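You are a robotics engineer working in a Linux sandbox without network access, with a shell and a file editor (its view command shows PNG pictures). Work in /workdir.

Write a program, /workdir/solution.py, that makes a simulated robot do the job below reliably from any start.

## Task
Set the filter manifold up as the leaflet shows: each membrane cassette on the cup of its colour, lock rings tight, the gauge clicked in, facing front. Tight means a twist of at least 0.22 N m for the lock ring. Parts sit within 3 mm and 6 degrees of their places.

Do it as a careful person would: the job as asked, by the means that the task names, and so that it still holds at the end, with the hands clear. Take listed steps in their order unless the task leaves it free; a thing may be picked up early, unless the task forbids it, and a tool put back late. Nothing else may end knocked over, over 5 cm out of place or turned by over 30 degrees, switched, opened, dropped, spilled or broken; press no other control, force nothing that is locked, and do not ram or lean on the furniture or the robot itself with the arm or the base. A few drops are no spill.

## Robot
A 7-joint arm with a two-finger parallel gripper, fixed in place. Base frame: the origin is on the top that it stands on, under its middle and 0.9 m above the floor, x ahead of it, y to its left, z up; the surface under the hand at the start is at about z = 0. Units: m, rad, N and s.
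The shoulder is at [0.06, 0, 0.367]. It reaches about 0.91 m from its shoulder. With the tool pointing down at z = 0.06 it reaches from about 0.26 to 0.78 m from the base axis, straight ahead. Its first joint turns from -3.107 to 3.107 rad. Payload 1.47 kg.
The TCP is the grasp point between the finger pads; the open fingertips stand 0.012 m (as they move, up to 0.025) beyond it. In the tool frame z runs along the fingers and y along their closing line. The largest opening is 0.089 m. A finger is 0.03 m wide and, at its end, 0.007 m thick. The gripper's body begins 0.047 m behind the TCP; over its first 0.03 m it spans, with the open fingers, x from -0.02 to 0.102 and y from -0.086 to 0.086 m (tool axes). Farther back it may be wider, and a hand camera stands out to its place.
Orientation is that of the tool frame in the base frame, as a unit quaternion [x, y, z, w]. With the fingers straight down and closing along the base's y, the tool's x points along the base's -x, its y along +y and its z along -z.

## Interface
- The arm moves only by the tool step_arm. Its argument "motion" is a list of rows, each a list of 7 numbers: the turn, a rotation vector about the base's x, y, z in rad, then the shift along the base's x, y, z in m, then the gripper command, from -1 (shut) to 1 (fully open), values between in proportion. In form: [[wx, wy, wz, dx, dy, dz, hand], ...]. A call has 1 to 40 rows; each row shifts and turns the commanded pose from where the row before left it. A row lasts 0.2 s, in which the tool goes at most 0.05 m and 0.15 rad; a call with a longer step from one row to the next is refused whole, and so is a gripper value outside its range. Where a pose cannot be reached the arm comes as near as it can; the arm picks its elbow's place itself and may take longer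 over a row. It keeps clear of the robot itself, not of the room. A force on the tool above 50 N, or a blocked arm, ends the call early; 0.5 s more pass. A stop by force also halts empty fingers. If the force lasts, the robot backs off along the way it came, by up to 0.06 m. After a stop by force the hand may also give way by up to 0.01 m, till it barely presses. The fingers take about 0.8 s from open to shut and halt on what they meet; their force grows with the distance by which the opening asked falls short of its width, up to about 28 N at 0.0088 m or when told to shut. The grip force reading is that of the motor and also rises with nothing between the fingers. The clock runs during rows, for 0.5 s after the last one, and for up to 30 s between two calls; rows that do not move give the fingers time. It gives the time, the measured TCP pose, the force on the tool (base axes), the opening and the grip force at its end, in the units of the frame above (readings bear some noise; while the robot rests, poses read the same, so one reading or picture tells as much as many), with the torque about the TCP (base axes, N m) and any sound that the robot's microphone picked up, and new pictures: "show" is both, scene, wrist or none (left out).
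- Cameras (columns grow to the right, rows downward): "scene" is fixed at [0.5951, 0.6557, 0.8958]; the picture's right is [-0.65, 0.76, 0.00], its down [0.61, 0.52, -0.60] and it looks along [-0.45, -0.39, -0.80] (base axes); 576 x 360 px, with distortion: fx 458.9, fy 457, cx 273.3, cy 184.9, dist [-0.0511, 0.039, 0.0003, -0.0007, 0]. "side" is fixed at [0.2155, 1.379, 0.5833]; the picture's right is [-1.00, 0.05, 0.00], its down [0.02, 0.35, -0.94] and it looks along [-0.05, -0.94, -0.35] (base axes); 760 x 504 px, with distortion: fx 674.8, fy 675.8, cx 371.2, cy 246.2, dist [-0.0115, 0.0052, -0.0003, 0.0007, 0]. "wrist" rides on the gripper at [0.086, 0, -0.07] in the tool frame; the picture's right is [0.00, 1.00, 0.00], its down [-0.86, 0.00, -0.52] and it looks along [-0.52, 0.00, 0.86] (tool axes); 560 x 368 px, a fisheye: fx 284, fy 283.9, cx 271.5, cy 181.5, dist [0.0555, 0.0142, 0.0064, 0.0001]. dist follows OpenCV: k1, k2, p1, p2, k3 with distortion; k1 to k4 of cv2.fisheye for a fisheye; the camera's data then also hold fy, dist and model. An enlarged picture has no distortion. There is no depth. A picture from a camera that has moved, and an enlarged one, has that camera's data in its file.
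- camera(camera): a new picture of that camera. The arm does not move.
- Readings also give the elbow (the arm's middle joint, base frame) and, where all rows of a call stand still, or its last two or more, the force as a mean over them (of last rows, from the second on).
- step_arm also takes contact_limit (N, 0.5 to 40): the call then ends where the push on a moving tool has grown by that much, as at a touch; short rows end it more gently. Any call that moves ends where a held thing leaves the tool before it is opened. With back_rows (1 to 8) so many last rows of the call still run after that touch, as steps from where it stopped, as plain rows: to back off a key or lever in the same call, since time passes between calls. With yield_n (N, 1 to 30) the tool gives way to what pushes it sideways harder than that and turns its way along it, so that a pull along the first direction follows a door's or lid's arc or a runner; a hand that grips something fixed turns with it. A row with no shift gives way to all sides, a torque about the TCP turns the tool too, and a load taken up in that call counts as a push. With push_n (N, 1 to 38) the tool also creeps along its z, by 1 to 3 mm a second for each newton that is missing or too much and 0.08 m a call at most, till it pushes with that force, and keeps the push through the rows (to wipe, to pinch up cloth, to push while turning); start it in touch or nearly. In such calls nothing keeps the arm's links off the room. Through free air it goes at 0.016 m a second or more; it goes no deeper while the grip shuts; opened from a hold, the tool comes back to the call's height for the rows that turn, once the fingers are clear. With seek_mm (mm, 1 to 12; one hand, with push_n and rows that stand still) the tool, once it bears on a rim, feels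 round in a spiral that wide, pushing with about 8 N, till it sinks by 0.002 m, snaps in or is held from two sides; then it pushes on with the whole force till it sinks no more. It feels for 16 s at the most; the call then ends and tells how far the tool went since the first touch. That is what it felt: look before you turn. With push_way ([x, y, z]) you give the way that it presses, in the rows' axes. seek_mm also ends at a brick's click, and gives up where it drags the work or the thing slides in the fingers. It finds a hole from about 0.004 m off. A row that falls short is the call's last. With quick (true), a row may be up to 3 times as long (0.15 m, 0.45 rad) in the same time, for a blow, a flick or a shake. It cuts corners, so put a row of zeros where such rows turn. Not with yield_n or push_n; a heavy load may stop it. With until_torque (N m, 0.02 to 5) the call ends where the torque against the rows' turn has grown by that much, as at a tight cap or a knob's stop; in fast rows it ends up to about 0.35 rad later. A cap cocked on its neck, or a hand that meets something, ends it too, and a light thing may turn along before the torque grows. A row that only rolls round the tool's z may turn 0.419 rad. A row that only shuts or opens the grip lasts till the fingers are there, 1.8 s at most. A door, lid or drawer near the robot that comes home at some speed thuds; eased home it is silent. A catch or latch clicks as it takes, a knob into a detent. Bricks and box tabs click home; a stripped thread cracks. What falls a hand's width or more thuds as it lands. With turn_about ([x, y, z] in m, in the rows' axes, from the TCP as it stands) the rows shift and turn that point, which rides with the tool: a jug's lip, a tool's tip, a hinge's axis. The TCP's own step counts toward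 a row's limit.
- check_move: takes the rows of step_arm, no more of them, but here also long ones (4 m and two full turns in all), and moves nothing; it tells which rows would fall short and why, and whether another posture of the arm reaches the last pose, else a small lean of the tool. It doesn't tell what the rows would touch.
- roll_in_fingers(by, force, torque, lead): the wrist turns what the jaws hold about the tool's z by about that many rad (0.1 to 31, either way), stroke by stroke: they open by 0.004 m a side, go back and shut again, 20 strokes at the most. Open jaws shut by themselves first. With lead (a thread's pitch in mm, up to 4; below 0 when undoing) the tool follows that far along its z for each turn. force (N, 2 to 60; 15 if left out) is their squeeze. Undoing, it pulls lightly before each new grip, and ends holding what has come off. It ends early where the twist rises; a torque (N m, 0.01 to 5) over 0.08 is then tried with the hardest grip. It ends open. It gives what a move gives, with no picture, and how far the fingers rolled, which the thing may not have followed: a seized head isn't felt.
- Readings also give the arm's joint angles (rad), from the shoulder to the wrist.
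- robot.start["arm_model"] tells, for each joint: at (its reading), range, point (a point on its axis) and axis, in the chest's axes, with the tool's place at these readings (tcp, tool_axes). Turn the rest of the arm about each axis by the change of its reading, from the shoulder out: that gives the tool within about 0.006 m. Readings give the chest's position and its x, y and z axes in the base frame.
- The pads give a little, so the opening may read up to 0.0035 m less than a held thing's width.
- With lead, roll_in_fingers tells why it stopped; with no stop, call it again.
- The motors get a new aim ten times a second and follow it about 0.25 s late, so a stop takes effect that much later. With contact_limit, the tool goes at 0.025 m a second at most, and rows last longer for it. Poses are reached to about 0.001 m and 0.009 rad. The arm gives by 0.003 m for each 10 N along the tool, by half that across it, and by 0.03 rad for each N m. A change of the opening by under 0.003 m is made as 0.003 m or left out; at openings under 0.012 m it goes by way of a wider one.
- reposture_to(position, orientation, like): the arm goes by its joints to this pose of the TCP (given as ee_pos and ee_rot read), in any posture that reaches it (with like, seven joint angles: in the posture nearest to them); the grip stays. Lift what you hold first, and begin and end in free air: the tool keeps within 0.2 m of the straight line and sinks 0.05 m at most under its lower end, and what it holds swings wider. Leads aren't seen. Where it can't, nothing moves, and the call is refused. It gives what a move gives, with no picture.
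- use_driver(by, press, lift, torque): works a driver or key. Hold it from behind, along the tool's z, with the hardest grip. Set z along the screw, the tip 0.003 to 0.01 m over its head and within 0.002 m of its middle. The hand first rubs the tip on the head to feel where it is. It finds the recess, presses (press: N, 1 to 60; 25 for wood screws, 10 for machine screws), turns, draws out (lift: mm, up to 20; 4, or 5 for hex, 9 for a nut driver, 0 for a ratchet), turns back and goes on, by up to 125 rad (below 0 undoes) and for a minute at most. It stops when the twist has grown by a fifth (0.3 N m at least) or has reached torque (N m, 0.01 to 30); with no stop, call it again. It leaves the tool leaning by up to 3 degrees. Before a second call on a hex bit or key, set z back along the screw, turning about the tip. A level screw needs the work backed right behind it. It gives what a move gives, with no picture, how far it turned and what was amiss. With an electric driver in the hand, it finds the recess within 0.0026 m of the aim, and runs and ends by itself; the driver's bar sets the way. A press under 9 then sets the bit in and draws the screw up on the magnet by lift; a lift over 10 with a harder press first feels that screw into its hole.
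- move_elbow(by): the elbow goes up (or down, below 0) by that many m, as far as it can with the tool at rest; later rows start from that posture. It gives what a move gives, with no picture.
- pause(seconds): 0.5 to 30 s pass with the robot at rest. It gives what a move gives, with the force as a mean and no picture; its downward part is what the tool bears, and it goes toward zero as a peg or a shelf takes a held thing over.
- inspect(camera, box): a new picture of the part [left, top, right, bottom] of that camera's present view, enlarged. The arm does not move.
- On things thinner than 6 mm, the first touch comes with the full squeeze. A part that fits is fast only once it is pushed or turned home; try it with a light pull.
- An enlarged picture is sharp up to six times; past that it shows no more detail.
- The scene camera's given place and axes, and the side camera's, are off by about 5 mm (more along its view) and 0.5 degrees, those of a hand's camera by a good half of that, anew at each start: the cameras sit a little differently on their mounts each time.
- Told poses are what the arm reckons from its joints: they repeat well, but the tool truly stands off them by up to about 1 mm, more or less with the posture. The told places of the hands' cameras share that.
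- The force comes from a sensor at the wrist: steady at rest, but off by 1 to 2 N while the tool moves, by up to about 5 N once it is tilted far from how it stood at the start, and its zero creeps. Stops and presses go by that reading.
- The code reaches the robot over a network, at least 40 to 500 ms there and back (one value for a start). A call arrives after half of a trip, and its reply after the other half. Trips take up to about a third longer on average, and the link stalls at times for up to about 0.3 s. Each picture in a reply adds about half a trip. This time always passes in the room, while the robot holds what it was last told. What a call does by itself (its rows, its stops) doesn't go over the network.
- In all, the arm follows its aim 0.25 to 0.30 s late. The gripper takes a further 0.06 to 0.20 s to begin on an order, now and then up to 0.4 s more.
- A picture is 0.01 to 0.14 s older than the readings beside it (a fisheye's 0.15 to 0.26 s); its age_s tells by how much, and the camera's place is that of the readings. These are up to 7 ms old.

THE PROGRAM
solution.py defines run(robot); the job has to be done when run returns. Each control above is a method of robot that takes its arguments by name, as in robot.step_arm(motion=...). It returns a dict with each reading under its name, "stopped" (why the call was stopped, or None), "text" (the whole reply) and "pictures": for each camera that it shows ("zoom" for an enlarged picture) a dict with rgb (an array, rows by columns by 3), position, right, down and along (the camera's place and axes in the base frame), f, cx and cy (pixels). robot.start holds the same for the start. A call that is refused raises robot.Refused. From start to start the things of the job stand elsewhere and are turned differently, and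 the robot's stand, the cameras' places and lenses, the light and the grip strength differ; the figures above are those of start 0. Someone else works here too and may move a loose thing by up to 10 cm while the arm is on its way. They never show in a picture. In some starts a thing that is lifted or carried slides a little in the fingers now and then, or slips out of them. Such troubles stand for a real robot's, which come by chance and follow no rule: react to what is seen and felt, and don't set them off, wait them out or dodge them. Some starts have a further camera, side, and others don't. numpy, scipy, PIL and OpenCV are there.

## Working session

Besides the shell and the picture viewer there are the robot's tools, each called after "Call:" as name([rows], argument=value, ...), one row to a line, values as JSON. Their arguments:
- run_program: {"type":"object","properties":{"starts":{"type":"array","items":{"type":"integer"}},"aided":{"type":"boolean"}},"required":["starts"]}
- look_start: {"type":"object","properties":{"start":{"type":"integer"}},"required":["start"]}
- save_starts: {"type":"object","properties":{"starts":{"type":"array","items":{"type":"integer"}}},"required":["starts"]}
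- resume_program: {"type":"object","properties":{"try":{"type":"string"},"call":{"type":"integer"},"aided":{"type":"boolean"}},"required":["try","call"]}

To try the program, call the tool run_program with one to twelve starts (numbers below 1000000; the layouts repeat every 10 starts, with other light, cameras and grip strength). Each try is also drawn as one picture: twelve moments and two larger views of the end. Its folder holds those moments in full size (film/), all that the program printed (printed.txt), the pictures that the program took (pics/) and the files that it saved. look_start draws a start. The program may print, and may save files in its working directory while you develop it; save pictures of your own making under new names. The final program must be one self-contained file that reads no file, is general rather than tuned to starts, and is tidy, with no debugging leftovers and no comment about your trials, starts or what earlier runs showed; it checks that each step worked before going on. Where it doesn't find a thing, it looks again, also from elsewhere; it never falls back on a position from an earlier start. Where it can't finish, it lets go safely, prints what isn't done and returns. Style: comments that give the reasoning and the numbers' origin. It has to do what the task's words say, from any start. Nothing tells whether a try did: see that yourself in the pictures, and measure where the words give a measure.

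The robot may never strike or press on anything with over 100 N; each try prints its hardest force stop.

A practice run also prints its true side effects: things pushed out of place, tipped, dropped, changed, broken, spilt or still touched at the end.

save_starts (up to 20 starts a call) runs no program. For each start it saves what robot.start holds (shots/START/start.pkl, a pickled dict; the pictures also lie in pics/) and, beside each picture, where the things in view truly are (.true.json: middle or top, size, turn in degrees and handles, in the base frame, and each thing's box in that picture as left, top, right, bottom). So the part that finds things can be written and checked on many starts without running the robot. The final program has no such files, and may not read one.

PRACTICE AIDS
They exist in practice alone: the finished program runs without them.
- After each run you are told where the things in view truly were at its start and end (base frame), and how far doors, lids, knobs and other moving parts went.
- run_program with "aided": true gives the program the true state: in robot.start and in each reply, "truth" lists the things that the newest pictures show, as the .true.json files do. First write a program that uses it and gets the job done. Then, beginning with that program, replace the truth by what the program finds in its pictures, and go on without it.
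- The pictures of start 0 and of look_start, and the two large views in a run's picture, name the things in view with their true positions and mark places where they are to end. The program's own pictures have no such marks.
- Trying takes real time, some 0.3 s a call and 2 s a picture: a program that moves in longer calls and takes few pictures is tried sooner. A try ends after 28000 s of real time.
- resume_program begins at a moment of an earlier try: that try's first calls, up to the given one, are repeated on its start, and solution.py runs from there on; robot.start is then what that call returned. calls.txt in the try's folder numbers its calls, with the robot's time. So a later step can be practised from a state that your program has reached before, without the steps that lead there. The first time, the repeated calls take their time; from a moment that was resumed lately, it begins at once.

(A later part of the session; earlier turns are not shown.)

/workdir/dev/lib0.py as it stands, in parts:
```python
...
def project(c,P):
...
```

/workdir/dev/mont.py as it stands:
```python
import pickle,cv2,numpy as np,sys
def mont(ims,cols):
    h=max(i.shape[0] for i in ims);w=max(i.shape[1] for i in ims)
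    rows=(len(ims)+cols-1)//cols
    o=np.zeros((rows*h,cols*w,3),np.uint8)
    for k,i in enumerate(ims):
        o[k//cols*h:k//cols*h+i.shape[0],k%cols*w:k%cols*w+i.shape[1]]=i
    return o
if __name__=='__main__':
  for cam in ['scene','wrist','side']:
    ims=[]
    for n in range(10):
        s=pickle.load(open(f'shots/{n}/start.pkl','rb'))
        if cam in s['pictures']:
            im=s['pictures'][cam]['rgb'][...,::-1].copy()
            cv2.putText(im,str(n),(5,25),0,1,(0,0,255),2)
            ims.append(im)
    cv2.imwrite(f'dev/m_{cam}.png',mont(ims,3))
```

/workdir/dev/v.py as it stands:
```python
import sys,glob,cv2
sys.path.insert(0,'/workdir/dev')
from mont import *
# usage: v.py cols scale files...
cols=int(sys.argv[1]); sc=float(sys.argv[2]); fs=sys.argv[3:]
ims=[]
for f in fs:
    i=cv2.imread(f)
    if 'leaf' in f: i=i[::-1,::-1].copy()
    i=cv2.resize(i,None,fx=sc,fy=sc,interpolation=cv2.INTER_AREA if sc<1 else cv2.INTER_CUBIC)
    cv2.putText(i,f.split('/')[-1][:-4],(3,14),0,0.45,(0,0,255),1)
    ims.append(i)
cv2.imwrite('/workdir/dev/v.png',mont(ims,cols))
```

```bash
cd /workdir; head -c 3500 runs/006_start0/printed.txt; python3 dev/v.py 4 0.9 runs/006_start0/g?.png
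```

```text
g0 [0.1505, 0.5999, 0.3299] [0.0, 1.0, -0.001, 0.0] 0.0888
g1 [0.1484, 0.6, 0.3309] [-0.707, 0.708, 0.001, -0.001] 0.0888
g2 [0.1519, 0.6001, 0.3289] [-0.707, 0.708, 0.001, -0.001] 0.06
g3 [0.1492, 0.5999, 0.3301] [-0.707, 0.708, 0.001, -0.001] 0.032
g4 [0.1503, 0.5999, 0.33] [0.71, -0.705, 0.003, -0.003] 0.02
time_s: 19.4
ee_pos: [0.4007, -0.0004, 0.2995]
ee_rot: [0.0, 1.0, -0.002, 0.0]
wrist_force: [-0.2, -0.2, -0.5]
ft_torque: [-0.01, -0.03, -0.01]
grip_width: 0.04
finger_force: 0.1
joint angles: [0.204, -0.417, -0.19, 2.522, -0.093, 1.033, -3.065]
elbow: [-0.0081, -0.0241, 0.6561]
joints allow a turn about the tool's z of: [6.283, 0.0]
chest position: [0.0002, 0.0001, 0.3669]
chest axes: [[1.0, 0.0, 0.0], [0.0, 1.0, 0.0], [0.0, 0.0, 1.0]]
{'stopped': None, 'text': "would fall short: row 1, 2 (row 1: the arm would meet the robot's body; short by 0.07 m and 0.0 rad; no clear posture reaches the last pose from here)", 'would fall short': "row 1, 2 (row 1: the arm would meet the robot's body; short by 0.07 m and 0.0 rad; no clear posture reaches the last pose from here)", 'truth': [{'name': 'filter manifold', 'centre': [0.26, 0.082, 0.038], 'size': [0.33, 0.096, 0.075], 'yaw': -92.0, 'tilt': 0, 'foot_top_z': [0.0, 0.075]}, {'name': 'filter support', 'centre': [0.133, -0.146, 0.023], 'size': [0.032, 0.032, 0.034], 'yaw': -107.0, 'tilt': 0, 'foot_top_z': [0.006, 0.04]}, {'name': 'blue membrane cassette', 'centre': [0.114, 0.269, 0.006], 'size': [0.025, 0.025, 0.011], 'yaw': -69.0, 'tilt': 0, 'foot_top_z': [0.0, 0.011]}, {'name': 'filter funnel', 'centre': [0.233, 0.321, 0.038], 'size': [0.037, 0.037, 0.075], 'yaw': -81.0, 'tilt': 0, 'foot_top_z': [0.0, 0.075]}, {'name': 'filter support', 'centre': [0.115, -0.203, 0.023], 'size': [0.032, 0.032, 0.034], 'yaw': -107.0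, 'tilt': 0, 'foot_top_z': [0.006, 0.04]}, {'name': 'yellow membrane cassette', 'centre': [0.088, 0.449, 0.006], 'size': [0.025, 0.025, 0.011], 'yaw': -60.0, 'tilt': 0, 'foot_top_z': [0.0, 0.011]}, {'name': 'filter funnel', 'centre': [0.295, 0.318, 0.038], 'size': [0.037, 0.037, 0.075], 'yaw': -108.0, 'tilt': 0, 'foot_top_z': [0.0, 0.075]}, {'name': 'filter support', 'centre': [0.098, -0.26, 0.023], 'size': [0.032, 0.032, 0.034], 'yaw': -107.0, 'tilt': 0, 'foot_top_z': [0.006, 0.04]}, {'name': 'red membrane cassette', 'centre': [0.163, 0.292, 0.006], 'size': [0.025, 0.025, 0.011], 'yaw': -80.0, 'tilt': 0, 'foot_top_z': [0.0, 0.011]}, {'name': 'filter funnel', 'centre': [0.164, 0.486, 0.038], 'size': [0.037, 0.037, 0.075], 'yaw': -94.0, 'tilt': 0, 'foot_top_z': [0.0, 0.075]}, {'name': 'lock ring', 'centre': [0.226, -0.141, 0.016], 'size': [0.052, 0.052, 0.031], 'yaw': -69.0, 'tilt': 0, 'foot_top_z': [0.0, 0.031]}, {'name': 'lock ring', 'centre': [0.326, -0.18, 0.016], 'size': [0.052, 0.052, 0.031], 'yaw': -124.0, 'tilt': 0, 'foot_top_z': [0.0, 0.031]}, {'name': 'lock ring', 'centre': [0.233, -0.27, 0.016], 'size': [0.052, 0.052, 0.031], 'yaw': -58.0, 'tilt': 0, 'foot_top_z': [0.0, 0.031]}, {'name': 'vacuum gauge', 'centre': [0.08, -0.318, 0.04], 'size': [0.04, 0.02, 0.063], 'yaw': -107.0, 'tilt': 0, 'foot_top_z': [0.008, 0.071]}, {'name': 'filter manifold leaflet', 'centre': [0.506, 0.166, 0.133], 'size': [0.42, 0.193, 0.265], 'yaw': -108.0, 'tilt': 0, 'foot_top_z': [0.0, 0.265]}], 'pictures': {}}
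0.25 0 0 would fall short: row 2 (row 2: the arm would meet the robot's body; short by 0.011 m and 0.0 rad; no clear posture reaches the last pose from here; it does with the tool turne
```

View /workdir/dev/v.png

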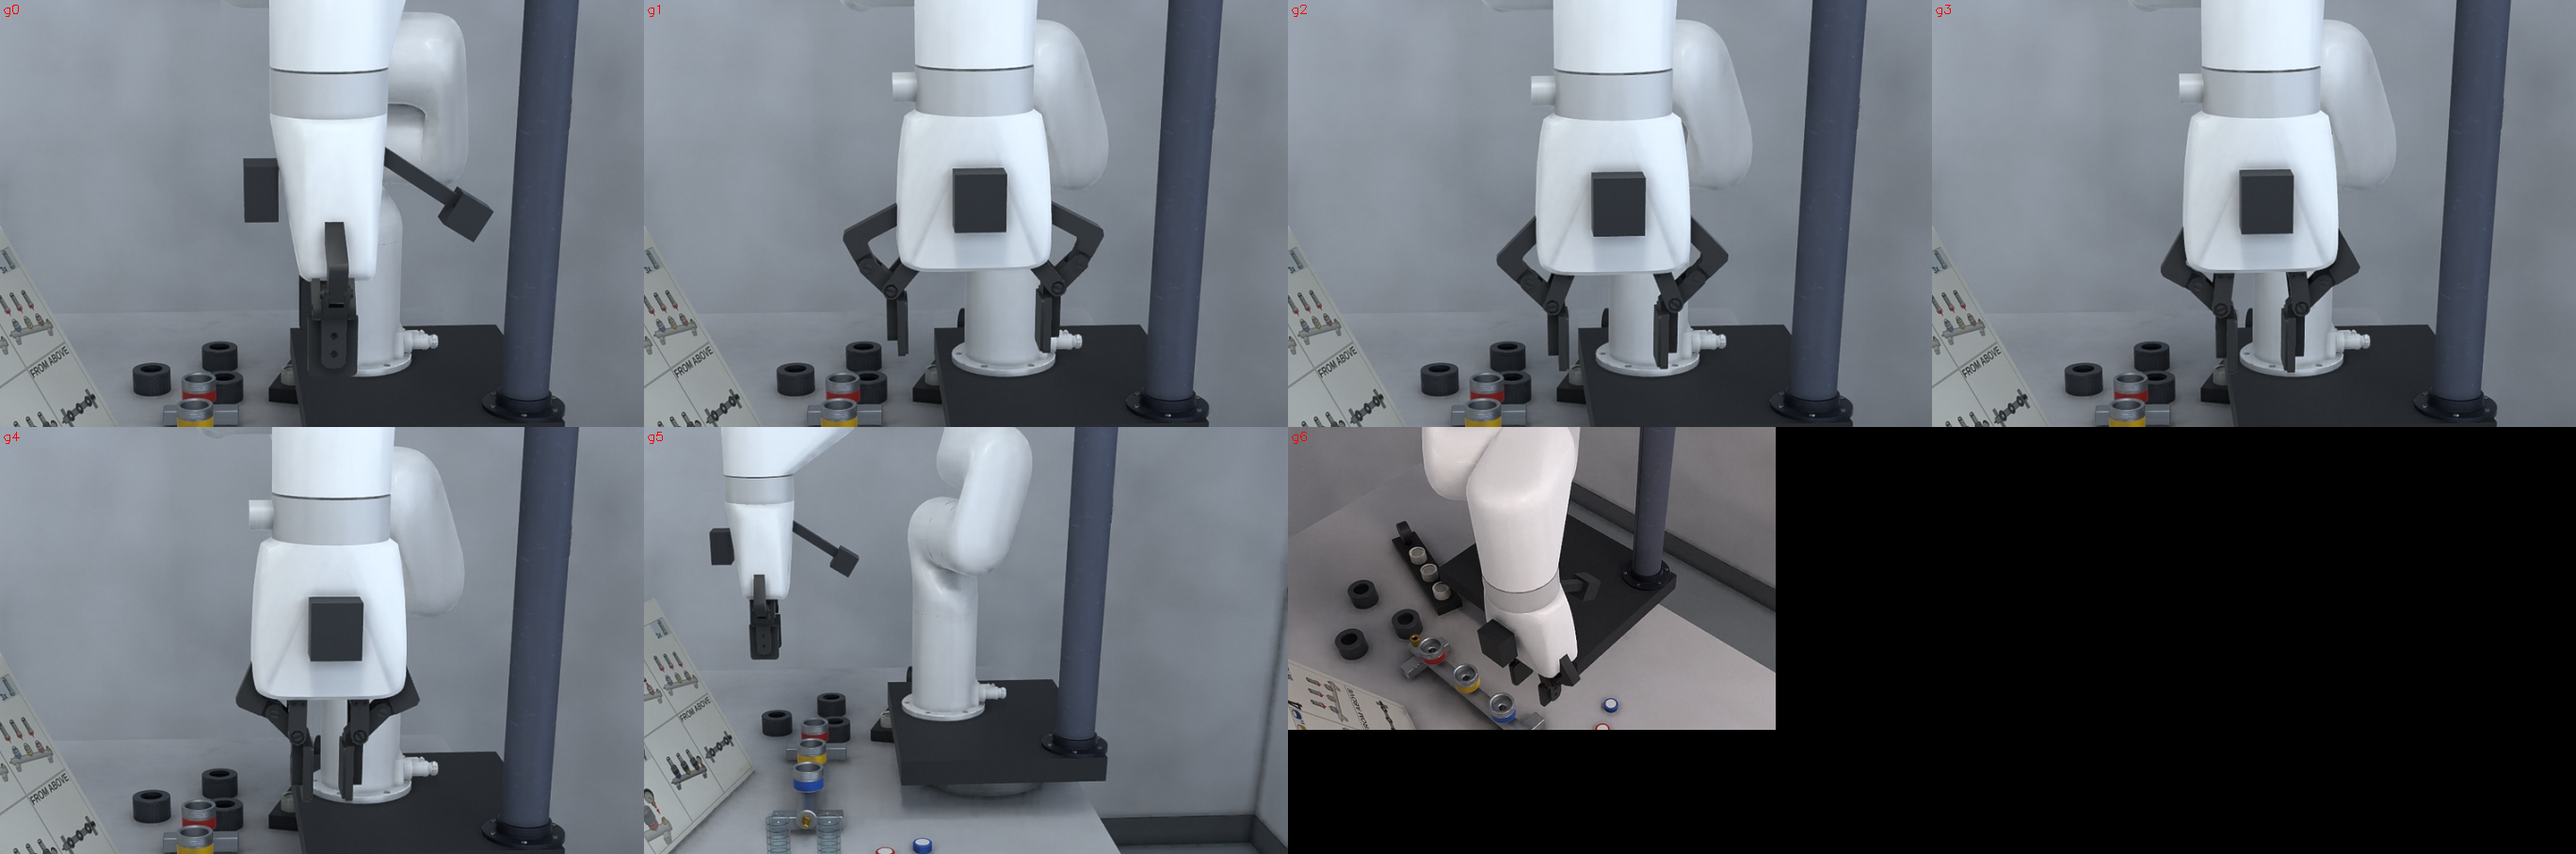

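```bash
cd /workdir; cat > dev/meas.py <<'E'
import pickle,numpy as np
def ray(c,u,v):
    d=c['along']+c['right']*(u-c['cx'])/c['f']+c['down']*(v-c['cy'])/c['f']; return d/np.linalg.norm(d)
def hit(c,u,v,ax,val):
    d=ray(c,u,v); return c['position']+d*(val-c['position'][ax])/d[ax]
E
python3 - <<'E'
import sys; sys.path.insert(0,'dev')
from meas import *
np.set_printoptions(precision=3,suppress=True)
k=0.9*2576/2736
def L(n): return pickle.load(open(f'runs/006_start0/g{n}.pkl','rb'))
def px(n,u,v): return (u-644*(n%4))/k,(v-427.5*(n//4))/k
c=L(5)
for p in[(902,756),(1107,755),(888,683),(1055,681),(943,712),(903,712),(983,712),(1075,745),(1042,745)]: print(p,hit(c,*px(5,*p),2,0.1))
print(hit(c,*px(5,902,784),1,0.19))
for nm,p in dict(colL=(913,650),colR=(975,650),poleL=(1066,600),poleR=(1099,600)).items(): print(nm,hit(c,*px(5,*p),1,0.0 if nm[0]=='c' else 0.15))
c=L(0); T=np.array([0.1505,0.6,0.33])
for nm,p in dict(cam1=(493,211),cam2=(474,241),cam3=(438,218),cam4=(460,186),box1=(244,159),box2=(244,222),fl1=(270,70),fl2=(388,70),b1=(298,275),b2=(376,275),top=(270,118)).items(): print(nm,hit(c,*px(0,*p),1,0.6)-T)
for n,T,pts in((1,[0.1484,0.6,0.3309],dict(kn=(843,238),kn2=(1104,232),body=(897,250),bodyb=(910,268),piv=(882,291),tip=(903,355),tipo=(888,340),ftop=(903,290),conn=(892,87))),(2,[0.1519,0.6,0.3289],dict(kn=(1497,260),piv=(1545,306),tip=(1564,370),tipo=(1549,355))),(3,[0.1492,0.6,0.3301],dict(kn=(2161,272),piv=(2212,310),tip=(2231,371),tipo=(2216,356))),(4,[0.1503,0.6,0.33],dict(kn=(236,702),piv=(288,738),tip=(309,800),tipo=(292,785)))):
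    c=L(n)
    for nm,p in pts.items(): print(n,nm,hit(c,*px(n,*p),1,0.6)-np.array(T))
E
python3 - <<'E'
import cv2
i=cv2.imread('/workdir/runs/006_start0/g3.png')[250:460,250:530]
j=cv2.imread('/workdir/runs/006_start0/g0.png')[250:460,250:530]
import numpy as np
cv2.imwrite('/workdir/dev/v.png',cv2.resize((np.hstack([i,j])/255)**0.5*255,None,fx=3,fy=3,interpolation=cv2.INTER_CUBIC))
E
```

```text
(902, 756) [0.129 0.201 0.1  ]
(1107, 755) [-0.143  0.213  0.1  ]
(888, 683) [ 0.13  -0.113  0.1  ]
(1055, 681) [-0.145 -0.109  0.1  ]
(943, 712) [0.056 0.032 0.1  ]
(903, 712) [0.115 0.028 0.1  ]
(983, 712) [-0.004  0.035  0.1  ]
(1075, 745) [-0.109  0.175  0.1  ]
(1042, 745) [-0.064  0.172  0.1  ]
[0.128 0.19  0.054]
colL [0.099 0.    0.188]
colR [0.006 0.    0.186]
poleL [-0.09   0.15   0.296]
poleR [-0.134  0.15   0.295]
cam1 [-0.114  0.     0.081]
cam2 [-0.103  0.     0.06 ]
cam3 [-0.078  0.     0.076]
cam4 [-0.091  0.     0.098]
box1 [0.05  0.    0.117]
box2 [0.051 0.    0.075]
fl1 [0.033 0.    0.173]
fl2 [-0.042  0.     0.172]
b1 [0.015 0.    0.039]
b2 [-0.037  0.     0.038]
top [0.033 0.    0.143]
1 kn [0.083 0.    0.064]
1 kn2 [-0.091  0.     0.066]
1 body [0.047 0.    0.055]
1 bodyb [0.039 0.    0.043]
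1 piv [0.058 0.    0.027]
1 tip [ 0.044  0.    -0.019]
1 tipo [ 0.054  0.    -0.008]
1 ftop [0.044 0.    0.028]
1 conn [0.049 0.    0.161]
2 kn [0.073 0.    0.051]
2 piv [0.041 0.    0.018]
2 tip [ 0.029  0.    -0.028]
2 tipo [ 0.039  0.    -0.017]
3 kn [0.063 0.    0.041]
3 piv [0.029 0.    0.014]
3 tip [ 0.016  0.    -0.03 ]
3 tipo [ 0.026  0.    -0.019]
4 kn [0.057 0.    0.04 ]
4 piv [0.022 0.    0.014]
4 tip [ 0.008  0.    -0.031]
4 tipo [ 0.019  0.    -0.02 ][ WARN:0@0.189] global loadsave.cpp:1063 imwrite_ Unsupported depth image for selected encoder is fallbacked to CV_8U.
```

View /workdir/dev/v.png

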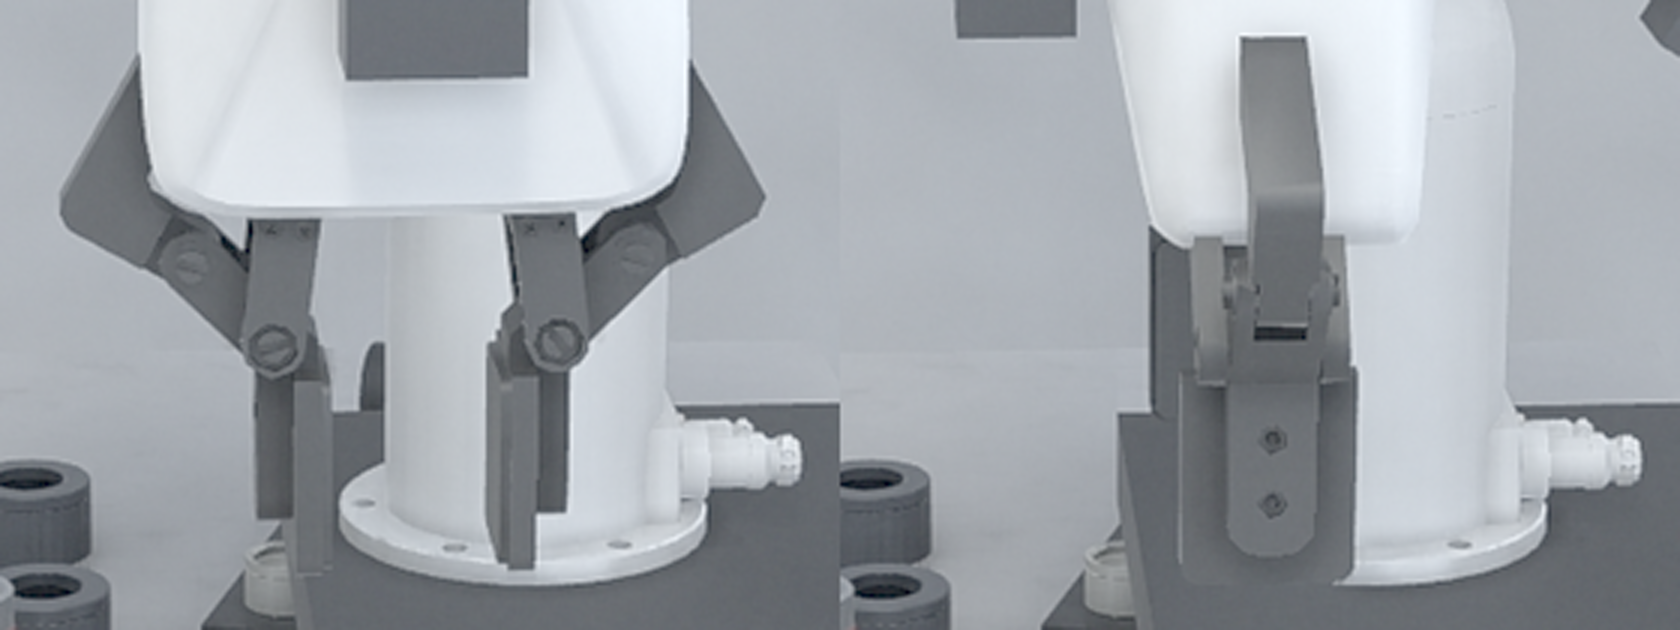

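```bash
cd /workdir; cat > dev/k0.py <<'E'
import pickle,numpy as np,cv2,sys
sys.path.insert(0,'dev')
from lib0 import *
from mont import mont
np.set_printoptions(precision=4,suppress=True)
for n in (0,3,7):
    s=pickle.load(open(f'shots/{n}/start.pkl','rb')); m=s['arm_model']
    P=np.array(m['point']);Ax=np.array(m['axis']);Ax/=np.linalg.norm(Ax,axis=1)[:,None]
    R=np.eye(3);t=np.zeros(3)
    for i in range(7):
        print(i+1,R@P[i]+t,R@Ax[i])
        r=Rot.from_rotvec(-Ax[i]*m['at'][i]).as_matrix()
        t=t+R@(P[i]-r@P[i]); R=R@r
    print('tcp',R@m['tcp']+t,(R@np.array(m['tool_axes']).T).T)
ims=[]
for n in (0,2,3,7,8,12,13,17,18):
  s=pickle.load(open(f'shots/{n}/start.pkl','rb'))
  for cam in('side',):
    c=s['pictures'][cam]; im=cv2.resize(c['rgb'][...,::-1],None,fx=2,fy=2)
    x0,x1,y0,y1=-0.135,0.135,-0.125,0.19
    for z in(0.1,0.065):
        u=project(c,[[x0,y0,z],[x1,y0,z],[x1,y1,z],[x0,y1,z]])*2
        cv2.polylines(im,[u.astype(np.int32)],True,(0,0,255),1)
    u=project(c,[0,0.03,0.1])[0]*2
    u=np.clip(u,300,[1520-300,1008-300]).astype(int)
    ims.append(im[u[1]-300:u[1]+300,u[0]-300:u[0]+300])
cv2.imwrite('dev/v.png',mont(ims,3))
E
python3 dev/k0.py
```

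```text
1 [0.06 0.   0.  ] [0. 0. 1.]
2 [0.06 0.   0.  ] [-0.  1.  0.]
3 [0.06   0.     0.2931] [ 0. -0.  1.]
4 [0.1125 0.     0.293 ] [-0.0001  1.     -0.    ]
5 [ 0.0349 -0.      0.6356] [0.     0.0001 1.    ]
6 [ 0.0349 -0.      0.6356] [-0.0002  1.     -0.0001]
7 [-0.041  -0.      0.7326] [0.0001 0.     1.    ]
tcp [-0.041  -0.      0.8824] [[-1.     -0.0001  0.0001]
 [ 0.0001 -1.      0.    ]
 [ 0.0001  0.      1.    ]]
1 [0.06 0.   0.  ] [0. 0. 1.]
2 [0.06 0.   0.  ] [-0.0001  1.      0.    ]
3 [ 0.0601 -0.      0.293 ] [-0.  0.  1.]
4 [0.1126 0.     0.293 ] [-0.0001  1.     -0.    ]
5 [ 0.0351 -0.      0.6355] [-0.  0.  1.]
6 [ 0.0351 -0.      0.6355] [-0.0001  1.     -0.    ]
7 [-0.0409  0.0001  0.7325] [-0.0001 -0.      1.    ]
tcp [-0.0409  0.0001  0.8823] [[-1.     -0.0001 -0.0001]
 [ 0.0001 -1.     -0.    ]
 [-0.0001 -0.      1.    ]]
1 [0.06 0.   0.  ] [0. 0. 1.]
2 [0.06 0.   0.  ] [-0.0001  1.      0.    ]
3 [ 0.0599 -0.      0.293 ] [0. 0. 1.]
4 [ 0.1125 -0.      0.293 ] [-0.0001  1.     -0.0001]
5 [ 0.035  -0.      0.6355] [-0. -0.  1.]
6 [ 0.035  -0.      0.6355] [-0.0001  1.     -0.    ]
7 [-0.041  -0.      0.7325] [-0.0001  0.      1.    ]
tcp [-0.041  -0.      0.8823] [[-1.     -0.     -0.0001]
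 [ 0.     -1.      0.    ]
 [-0.0001  0.      1.    ]]
```

View /workdir/dev/v.png

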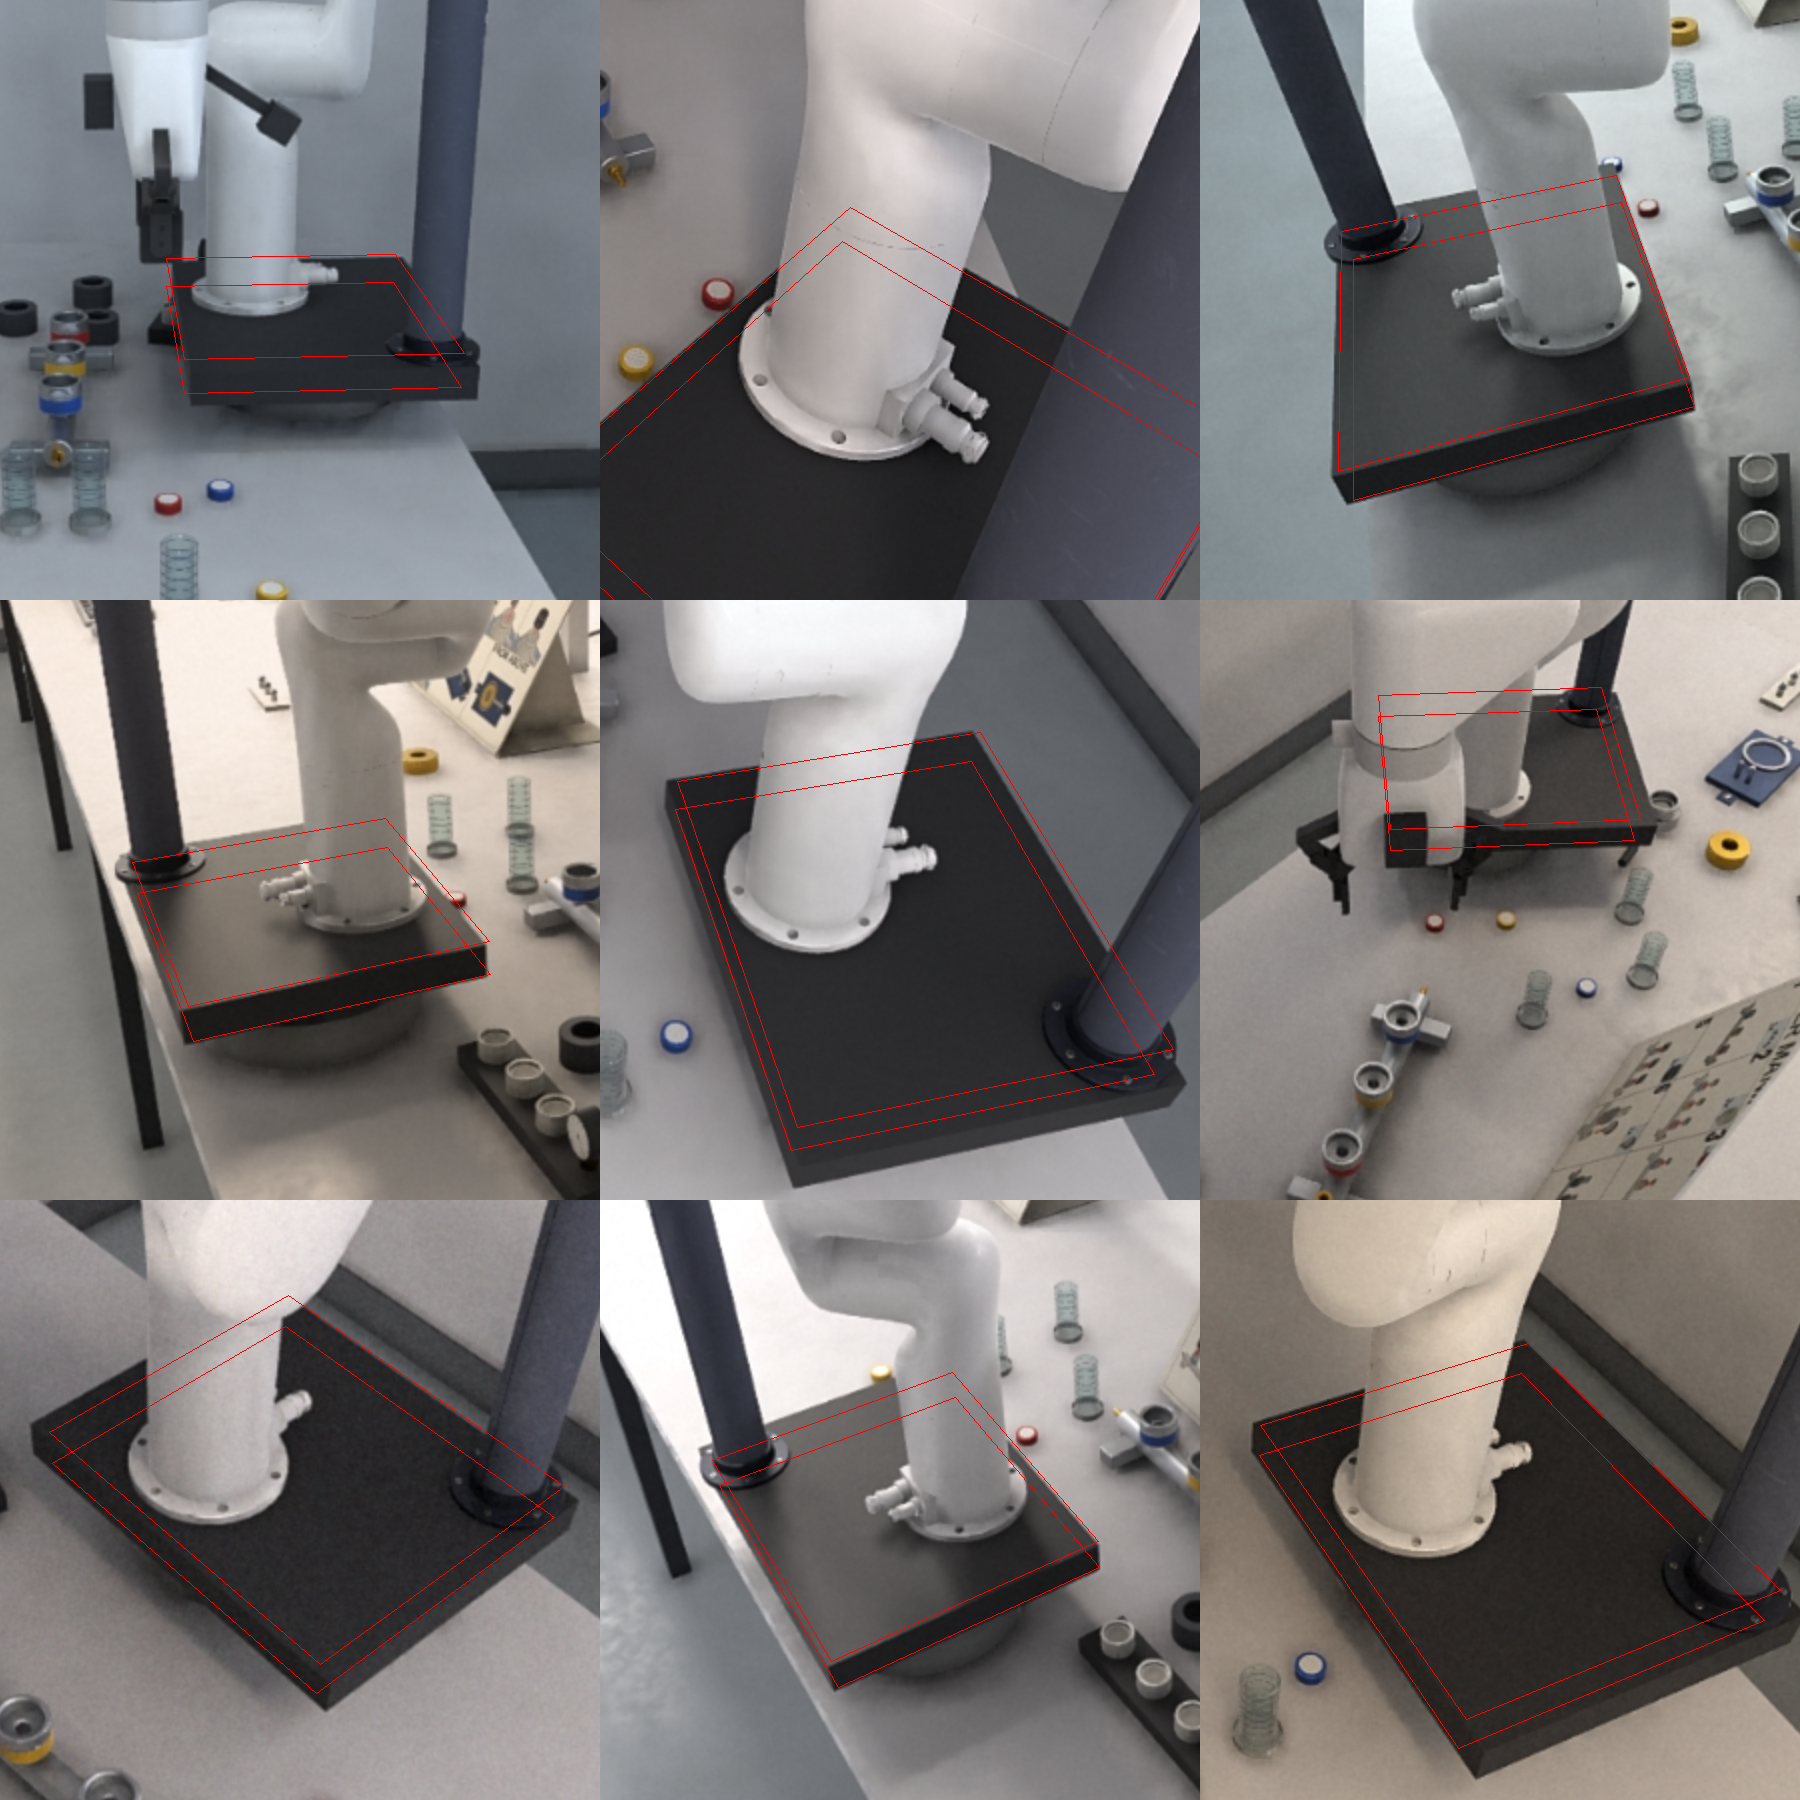

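```bash
cd /workdir
cat > dev/lib1.py <<'E'
import numpy as np, cv2, json, pickle
from scipy.spatial.transform import Rotation as Rot
np.set_printoptions(precision=4,suppress=True,linewidth=200)
def down(yaw=0.,tilt=0.):
    return Rot.from_euler('z',yaw)*Rot.from_quat([0,1,0,0])*Rot.from_euler('y',tilt)
OFF=np.array([[0.06,0,0.367],[0,0,0],[0,0,.293],[.0525,0,0],[-.0775,0,.3425],[0,0,0],[-.076,0,.097]])
LO=np.array([-3.05,-2.02,-3.05,-0.05,-3.05,-1.65,-3.05]);HI=np.array([3.05,2.05,3.05,3.15,3.05,3.1,3.05])
def fk(q):
    R=np.eye(3);p=np.zeros(3);P=[];A=[]
    for i in range(7):
        p=p+R@OFF[i]; ax=np.array([0,0,1.]) if i%2==0 else np.array([0,1.,0])
        P.append(p);A.append(R@ax); R=R@Rot.from_rotvec(ax*q[i]).as_matrix()
    return p+R@[0,0,.1498],R@np.diag([-1,-1,1.]),np.array(P),np.array(A)
def ik(p,R,q3=0.):
    az=np.arctan2(p[1],p[0]-.06); x=R.as_matrix()[:,0]
    q=np.array([az,0.3,q3,2.0,0,0.8,(az-np.arctan2(x[1],x[0])+np.pi)%(2*np.pi)-np.pi])
    for _ in range(60):
        t,M,P,A=fk(q); e=np.r_[p-t,(R*Rot.from_matrix(M).inv()).as_rotvec()*.3]
        J=np.r_[np.cross(A,t-P).T,A.T*.3]; J[:,2]=0
        q=q+np.clip(J.T@np.linalg.solve(J@J.T+1e-4*np.eye(6),e),-.3,.3)
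    q[6]=(q[6]+np.pi)%(2*np.pi)-np.pi
    return q
def H(w): return float(np.clip(w/0.0888*2-1,-1,1))
class A:
    def __init__(s,robot):
        s.r=robot; s.last=robot.start; s.hand=H(s.last['grip_width']) if s.last['finger_force']<5 else -1.
        s.sync()
    def sync(s):
        s.p=np.array(s.last['ee_pos']); s.R=Rot.from_quat(s.last['ee_rot'])
    @property
    def pos(s): return np.array(s.last['ee_pos'])
    def say(s,tag=''):
        l=s.last
        print(tag,l['time_s'],'p',l['ee_pos'],'F',l['wrist_force'],'T',l['ft_torque'],'w',l['grip_width'],l['finger_force'],l['stopped'],{k:v for k,v in l.items() if k not in('time_s','ee_pos','ee_rot','wrist_force','ft_torque','grip_width','finger_force','stopped','text','truth','pictures','joint angles','elbow','chest position','chest axes',"joints allow a turn about the tool's z of")})
    def rep(s,p,R,q3=0.):
        q=ik(np.array(p,float),R,q3)
        s.last=s.r.reposture_to(position=list(map(float,p)),orientation=R.as_quat().tolist(),like=q.tolist())
        s.p=np.array(p,float); s.R=R
        return s.last
    def go(s,p=None,R=None,hand=None,step=0.04,rs=0.14,still=0,**kw):
        p=s.p if p is None else np.array(p,float); R=s.R if R is None else R
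        if hand is not None: s.hand=hand
        w=(R*s.R.inv()).as_rotvec(); d=p-s.p
        n=int(max(1,np.ceil(np.linalg.norm(d)/step),np.ceil(np.linalg.norm(w)/rs)))
        rows=[[*(w/n),*(d/n),s.hand]]*n+[[0,0,0,0,0,0,s.hand]]*still
        s.p=p; s.R=R
        while rows:
            s.last=s.r.step_arm(motion=[list(map(float,x)) for x in rows[:40]],**kw); rows=rows[40:]
            if s.last['stopped']: s.sync(); break
        return s.last
def project(c,P):
    P=np.atleast_2d(P)-c['position']
    x=P@c['right'];y=P@c['down'];z=P@c['along']
    if c.get('model')=='fisheye':
        r=np.hypot(x,y);t=np.arctan2(r,z);k=c['dist']
        td=t*(1+k[0]*t**2+k[1]*t**4+k[2]*t**6+k[3]*t**8); s=td/np.maximum(r,1e-9)
        return np.c_[c['f']*x*s+c['cx'],c['fy']*y*s+c['cy']]
    x=x/z;y=y/z
    if c.get('model')=='radial':
        k=c['dist'];r2=x*x+y*y;f=1+k[0]*r2+k[1]*r2*r2+k[4]*r2**3
        x,y=x*f+2*k[2]*x*y+k[3]*(r2+2*x*x),y*f+k[2]*(r2+2*y*y)+2*k[3]*x*y
    return np.c_[c['f']*x+c['cx'],c.get('fy',c['f'])*y+c['cy']]
def zoom_on(robot,cam,c,P,half,name=None,extra=None):
    u=project(c,P)[0]
    Hh,W=c['rgb'].shape[:2]; u=np.clip(u,half,[W-half,Hh-half])
    r=robot.inspect(camera=cam,box=[float(u[0]-half),float(u[1]-half),float(u[0]+half),float(u[1]+half)])
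    p=r['pictures']['zoom']
    if extra: p.update(extra)
    if name: pickle.dump(p,open(name+'.pkl','wb')); cv2.imwrite(name+'.png',p['rgb'][...,::-1])
    return p
def wrist_cam(a):
    c=dict(a.r.start['pictures']['wrist']) if 'wrist' in a.r.start['pictures'] else a.wc
    M=Rot.from_quat(a.last['ee_rot']).as_matrix()
    c.update(position=a.pos+M@[.086,0,-.07],right=M[:,1],down=M@[-.8557,0,-.5175],along=M@[-.5175,0,.8557])
    return c
def wz(a,P,rad,name):
    c=wrist_cam(a); half=float(np.clip(284*rad/np.linalg.norm(c['position']-P),31,180))
    return zoom_on(a.r,'wrist',c,P,half,name,dict(ee_pos=a.last['ee_pos'],ee_rot=a.last['ee_rot'],q=a.last['joint angles'],P=np.array(P),w=a.last['grip_width']))
E
cat dev/lib1.py > solution.py; cat >> solution.py <<'E'
def run(robot):
    a=A(robot)
    M=np.array([0.309,0.091,0]); u=np.array([np.cos(np.radians(-85)),np.sin(np.radians(-85)),0])
    a.go(a.p+[-0.08,0,0.05]); a.say('up')
    a.rep([0.3,0.0,0.35],down(np.pi)); a.say('rep'); print(a.last['text'])
    a.go(still=3); a.say('still')
    T=dict(cupY=M+0.01*u+[0,0,.075],cupR=M+0.095*u+[0,0,.075],cupB=M-0.075*u+[0,0,.075],port=M+0.145*u+[0,0,.05],ring=[0.267,-0.332,0.025],sup=[0.141,-0.299,0.04],gauge=[0.124,-0.356,0.05],cas=[0.148,0.362,0.011],fun=[0.267,0.452,0.04])
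    for n,P in T.items():
        P=np.array(P); az=np.arctan2(P[1],P[0]-.06)
        a.rep([P[0],P[1],0.2],down(az+np.pi))
        for k,(dy,h) in enumerate(((0,0.125),(1.5,0.16),(-1.5,0.125))):
            R=down(az+np.pi+dy)
            a.rep([P[0],P[1],h],R); 
            if n=='cupY': a.say(n)
            a.go(still=2)
            if n=='cupY': a.say(n)
            wz(a,P,0.045 if n in('fun','gauge') else 0.035,f'{n}{k}')
        if n=='gauge':
            a.rep([0.3,-0.2,0.2],down(np.pi)); a.rep([0.3,0.1,0.2],down(np.pi))
    a.rep([0.3,0.3,0.3],down(np.pi))
    for cam in ('side','scene'):
      for n,P in T.items():
        zoom_on(robot,cam,robot.start['pictures'][cam],P,40,f'{cam}_{n}')
E
```

```text
(no output)
```

Call:
run_program(starts=[3], aided=true)

```text
start 3: the program ran to its end; ended at 165 s after 114 calls; force stops 0; side effects: none; picture: runs/007_start3/film.png
truly, at the start (base frame, m): filter manifold middle [0.309, 0.091, 0.038], turned -85.0 degrees; filter support middle [0.175, -0.184, 0.023], turned -106.0 degrees; blue membrane cassette middle [0.148, 0.362, 0.006], turned -110.0 degrees; filter funnel middle [0.273, 0.3, 0.038], turned -94.0 degrees; filter support middle [0.158, -0.241, 0.023], turned -106.0 degrees; yellow membrane cassette middle [0.051, 0.405, 0.006], turned -100.0 degrees; filter funnel middle [0.373, 0.315, 0.038], turned -105.0 degrees; filter support middle [0.141, -0.299, 0.023], turned -106.0 degrees; red membrane cassette middle [0.171, 0.256, 0.006], turned -65.0 degrees; filter funnel middle [0.267, 0.452, 0.038], turned -69.0 degrees; lock ring middle [0.333, -0.139, 0.016], turned -94.0 degrees; lock ring middle [0.294, -0.222, 0.016], turned -102.0 degrees; lock ring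 middle [0.267, -0.332, 0.016], turned -61.0 degrees; vacuum gauge middle [0.124, -0.356, 0.04], turned -106.0 degrees; filter manifold leaflet middle [0.541, 0.046, 0.133], turned -76.0 degrees; stem holder middle [0.149, -0.27, 0.01], turned -106.0 degrees
truly, at the end (base frame, m): filter manifold middle [0.309, 0.091, 0.038], turned -85.0 degrees; filter support middle [0.175, -0.184, 0.023], turned -106.0 degrees; blue membrane cassette middle [0.148, 0.362, 0.006], turned -110.0 degrees; filter funnel middle [0.273, 0.3, 0.038], turned -94.0 degrees; filter support middle [0.158, -0.241, 0.023], turned -106.0 degrees; yellow membrane cassette middle [0.051, 0.405, 0.006], turned -100.0 degrees; filter funnel middle [0.373, 0.315, 0.038], turned -105.0 degrees; filter support middle [0.141, -0.299, 0.023], turned -106.0 degrees; red membrane cassette middle [0.171, 0.256, 0.006], turned -65.0 degrees; filter funnel middle [0.267, 0.452, 0.038], turned -69.0 degrees; lock ring middle [0.333, -0.139, 0.016], turned -94.0 degrees; lock ring middle [0.294, -0.222, 0.016], turned -102.0 degrees; lock ring middle [0.267, -0.332, 0.016], turned -61.0 degrees; vacuum gauge middle [0.124, -0.356, 0.04], turned -106.0 degrees; filter manifold leaflet middle [0.541, 0.046, 0.133], turned -76.0 degrees
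up 1.4 p [0.3698, -0.1115, 0.3318] F [-0.2, 0.5, -0.1] T [-0.07, -0.03, -0.01] w 0.0887 0.0 None {}
rep 4.7 p [0.3003, 0.0003, 0.3498] F [-0.2, 0.3, -0.5] T [-0.04, -0.04, -0.01] w 0.0887 0.1 None {}
time_s: 4.7
ee_pos: [0.3003, 0.0003, 0.3498]
ee_rot: [1.0, 0.002, 0.001, -0.001]
wrist_force: [-0.2, 0.3, -0.5]
ft_torque: [-0.04, -0.04, -0.01]
grip_width: 0.0887
finger_force: 0.1
joint angles: [0.0, -0.859, 0.0, 2.656, 0.002, 1.34, -0.003]
elbow: [-0.127, 0.0, 0.5979]
chest position: [-0.0, 0.0, 0.367]
chest axes: [[1.0, 0.0, 0.0], [0.0, 1.0, 0.0], [0.0, 0.0, 1.0]]
still 6.2 p [0.3003, -0.0, 0.3498] F [-0.2, 0.4, -0.2] T [-0.06, -0.02, 0.0] w 0.0887 0.0 None {'mean force': [-0.26, 0.25, -0.35]}
cupY 9.3 p [0.3101, 0.0812, 0.1252] F [-0.2, 0.3, 0.0] T [-0.05, -0.04, 0.0] w 0.0887 0.0 None {}
cupY 10.7 p [0.3101, 0.0812, 0.1251] F [-0.1, 0.2, 0.0] T [-0.04, -0.02, 0.0] w 0.0887 0.1 None {'mean force': [-0.29, 0.27, 0.01]}
cupY 13.7 p [0.3098, 0.0811, 0.1603] F [-0.1, -0.3, -0.1] T [0.04, -0.02, 0.0] w 0.0887 0.0 None {}
cupY 15.1 p [0.3099, 0.0811, 0.1603] F [-0.3, -0.1, 0.0] T [0.01, -0.04, 0.0] w 0.0887 0.0 None {'mean force': [-0.18, 0.08, -0.11]}
cupY 19.8 p [0.3104, 0.0813, 0.1245] F [0.0, 0.1, 0.4] T [-0.01, 0.0, 0.0] w 0.0887 0.0 None {}
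cupY 21.2 p [0.3104, 0.0814, 0.1246] F [-0.1, 0.2, 0.3] T [-0.02, -0.01, 0.0] w 0.0887 0.1 None {'mean force': [-0.15, 0.2, 0.3]}
```

```bash
cd /workdir; d=runs/007_start3; python3 dev/v.py 6 0.5 $d/{cupY,port,ring,sup,gauge,cas,fun,cupR}{0,1,2}.png
```

```text
(no output)
```

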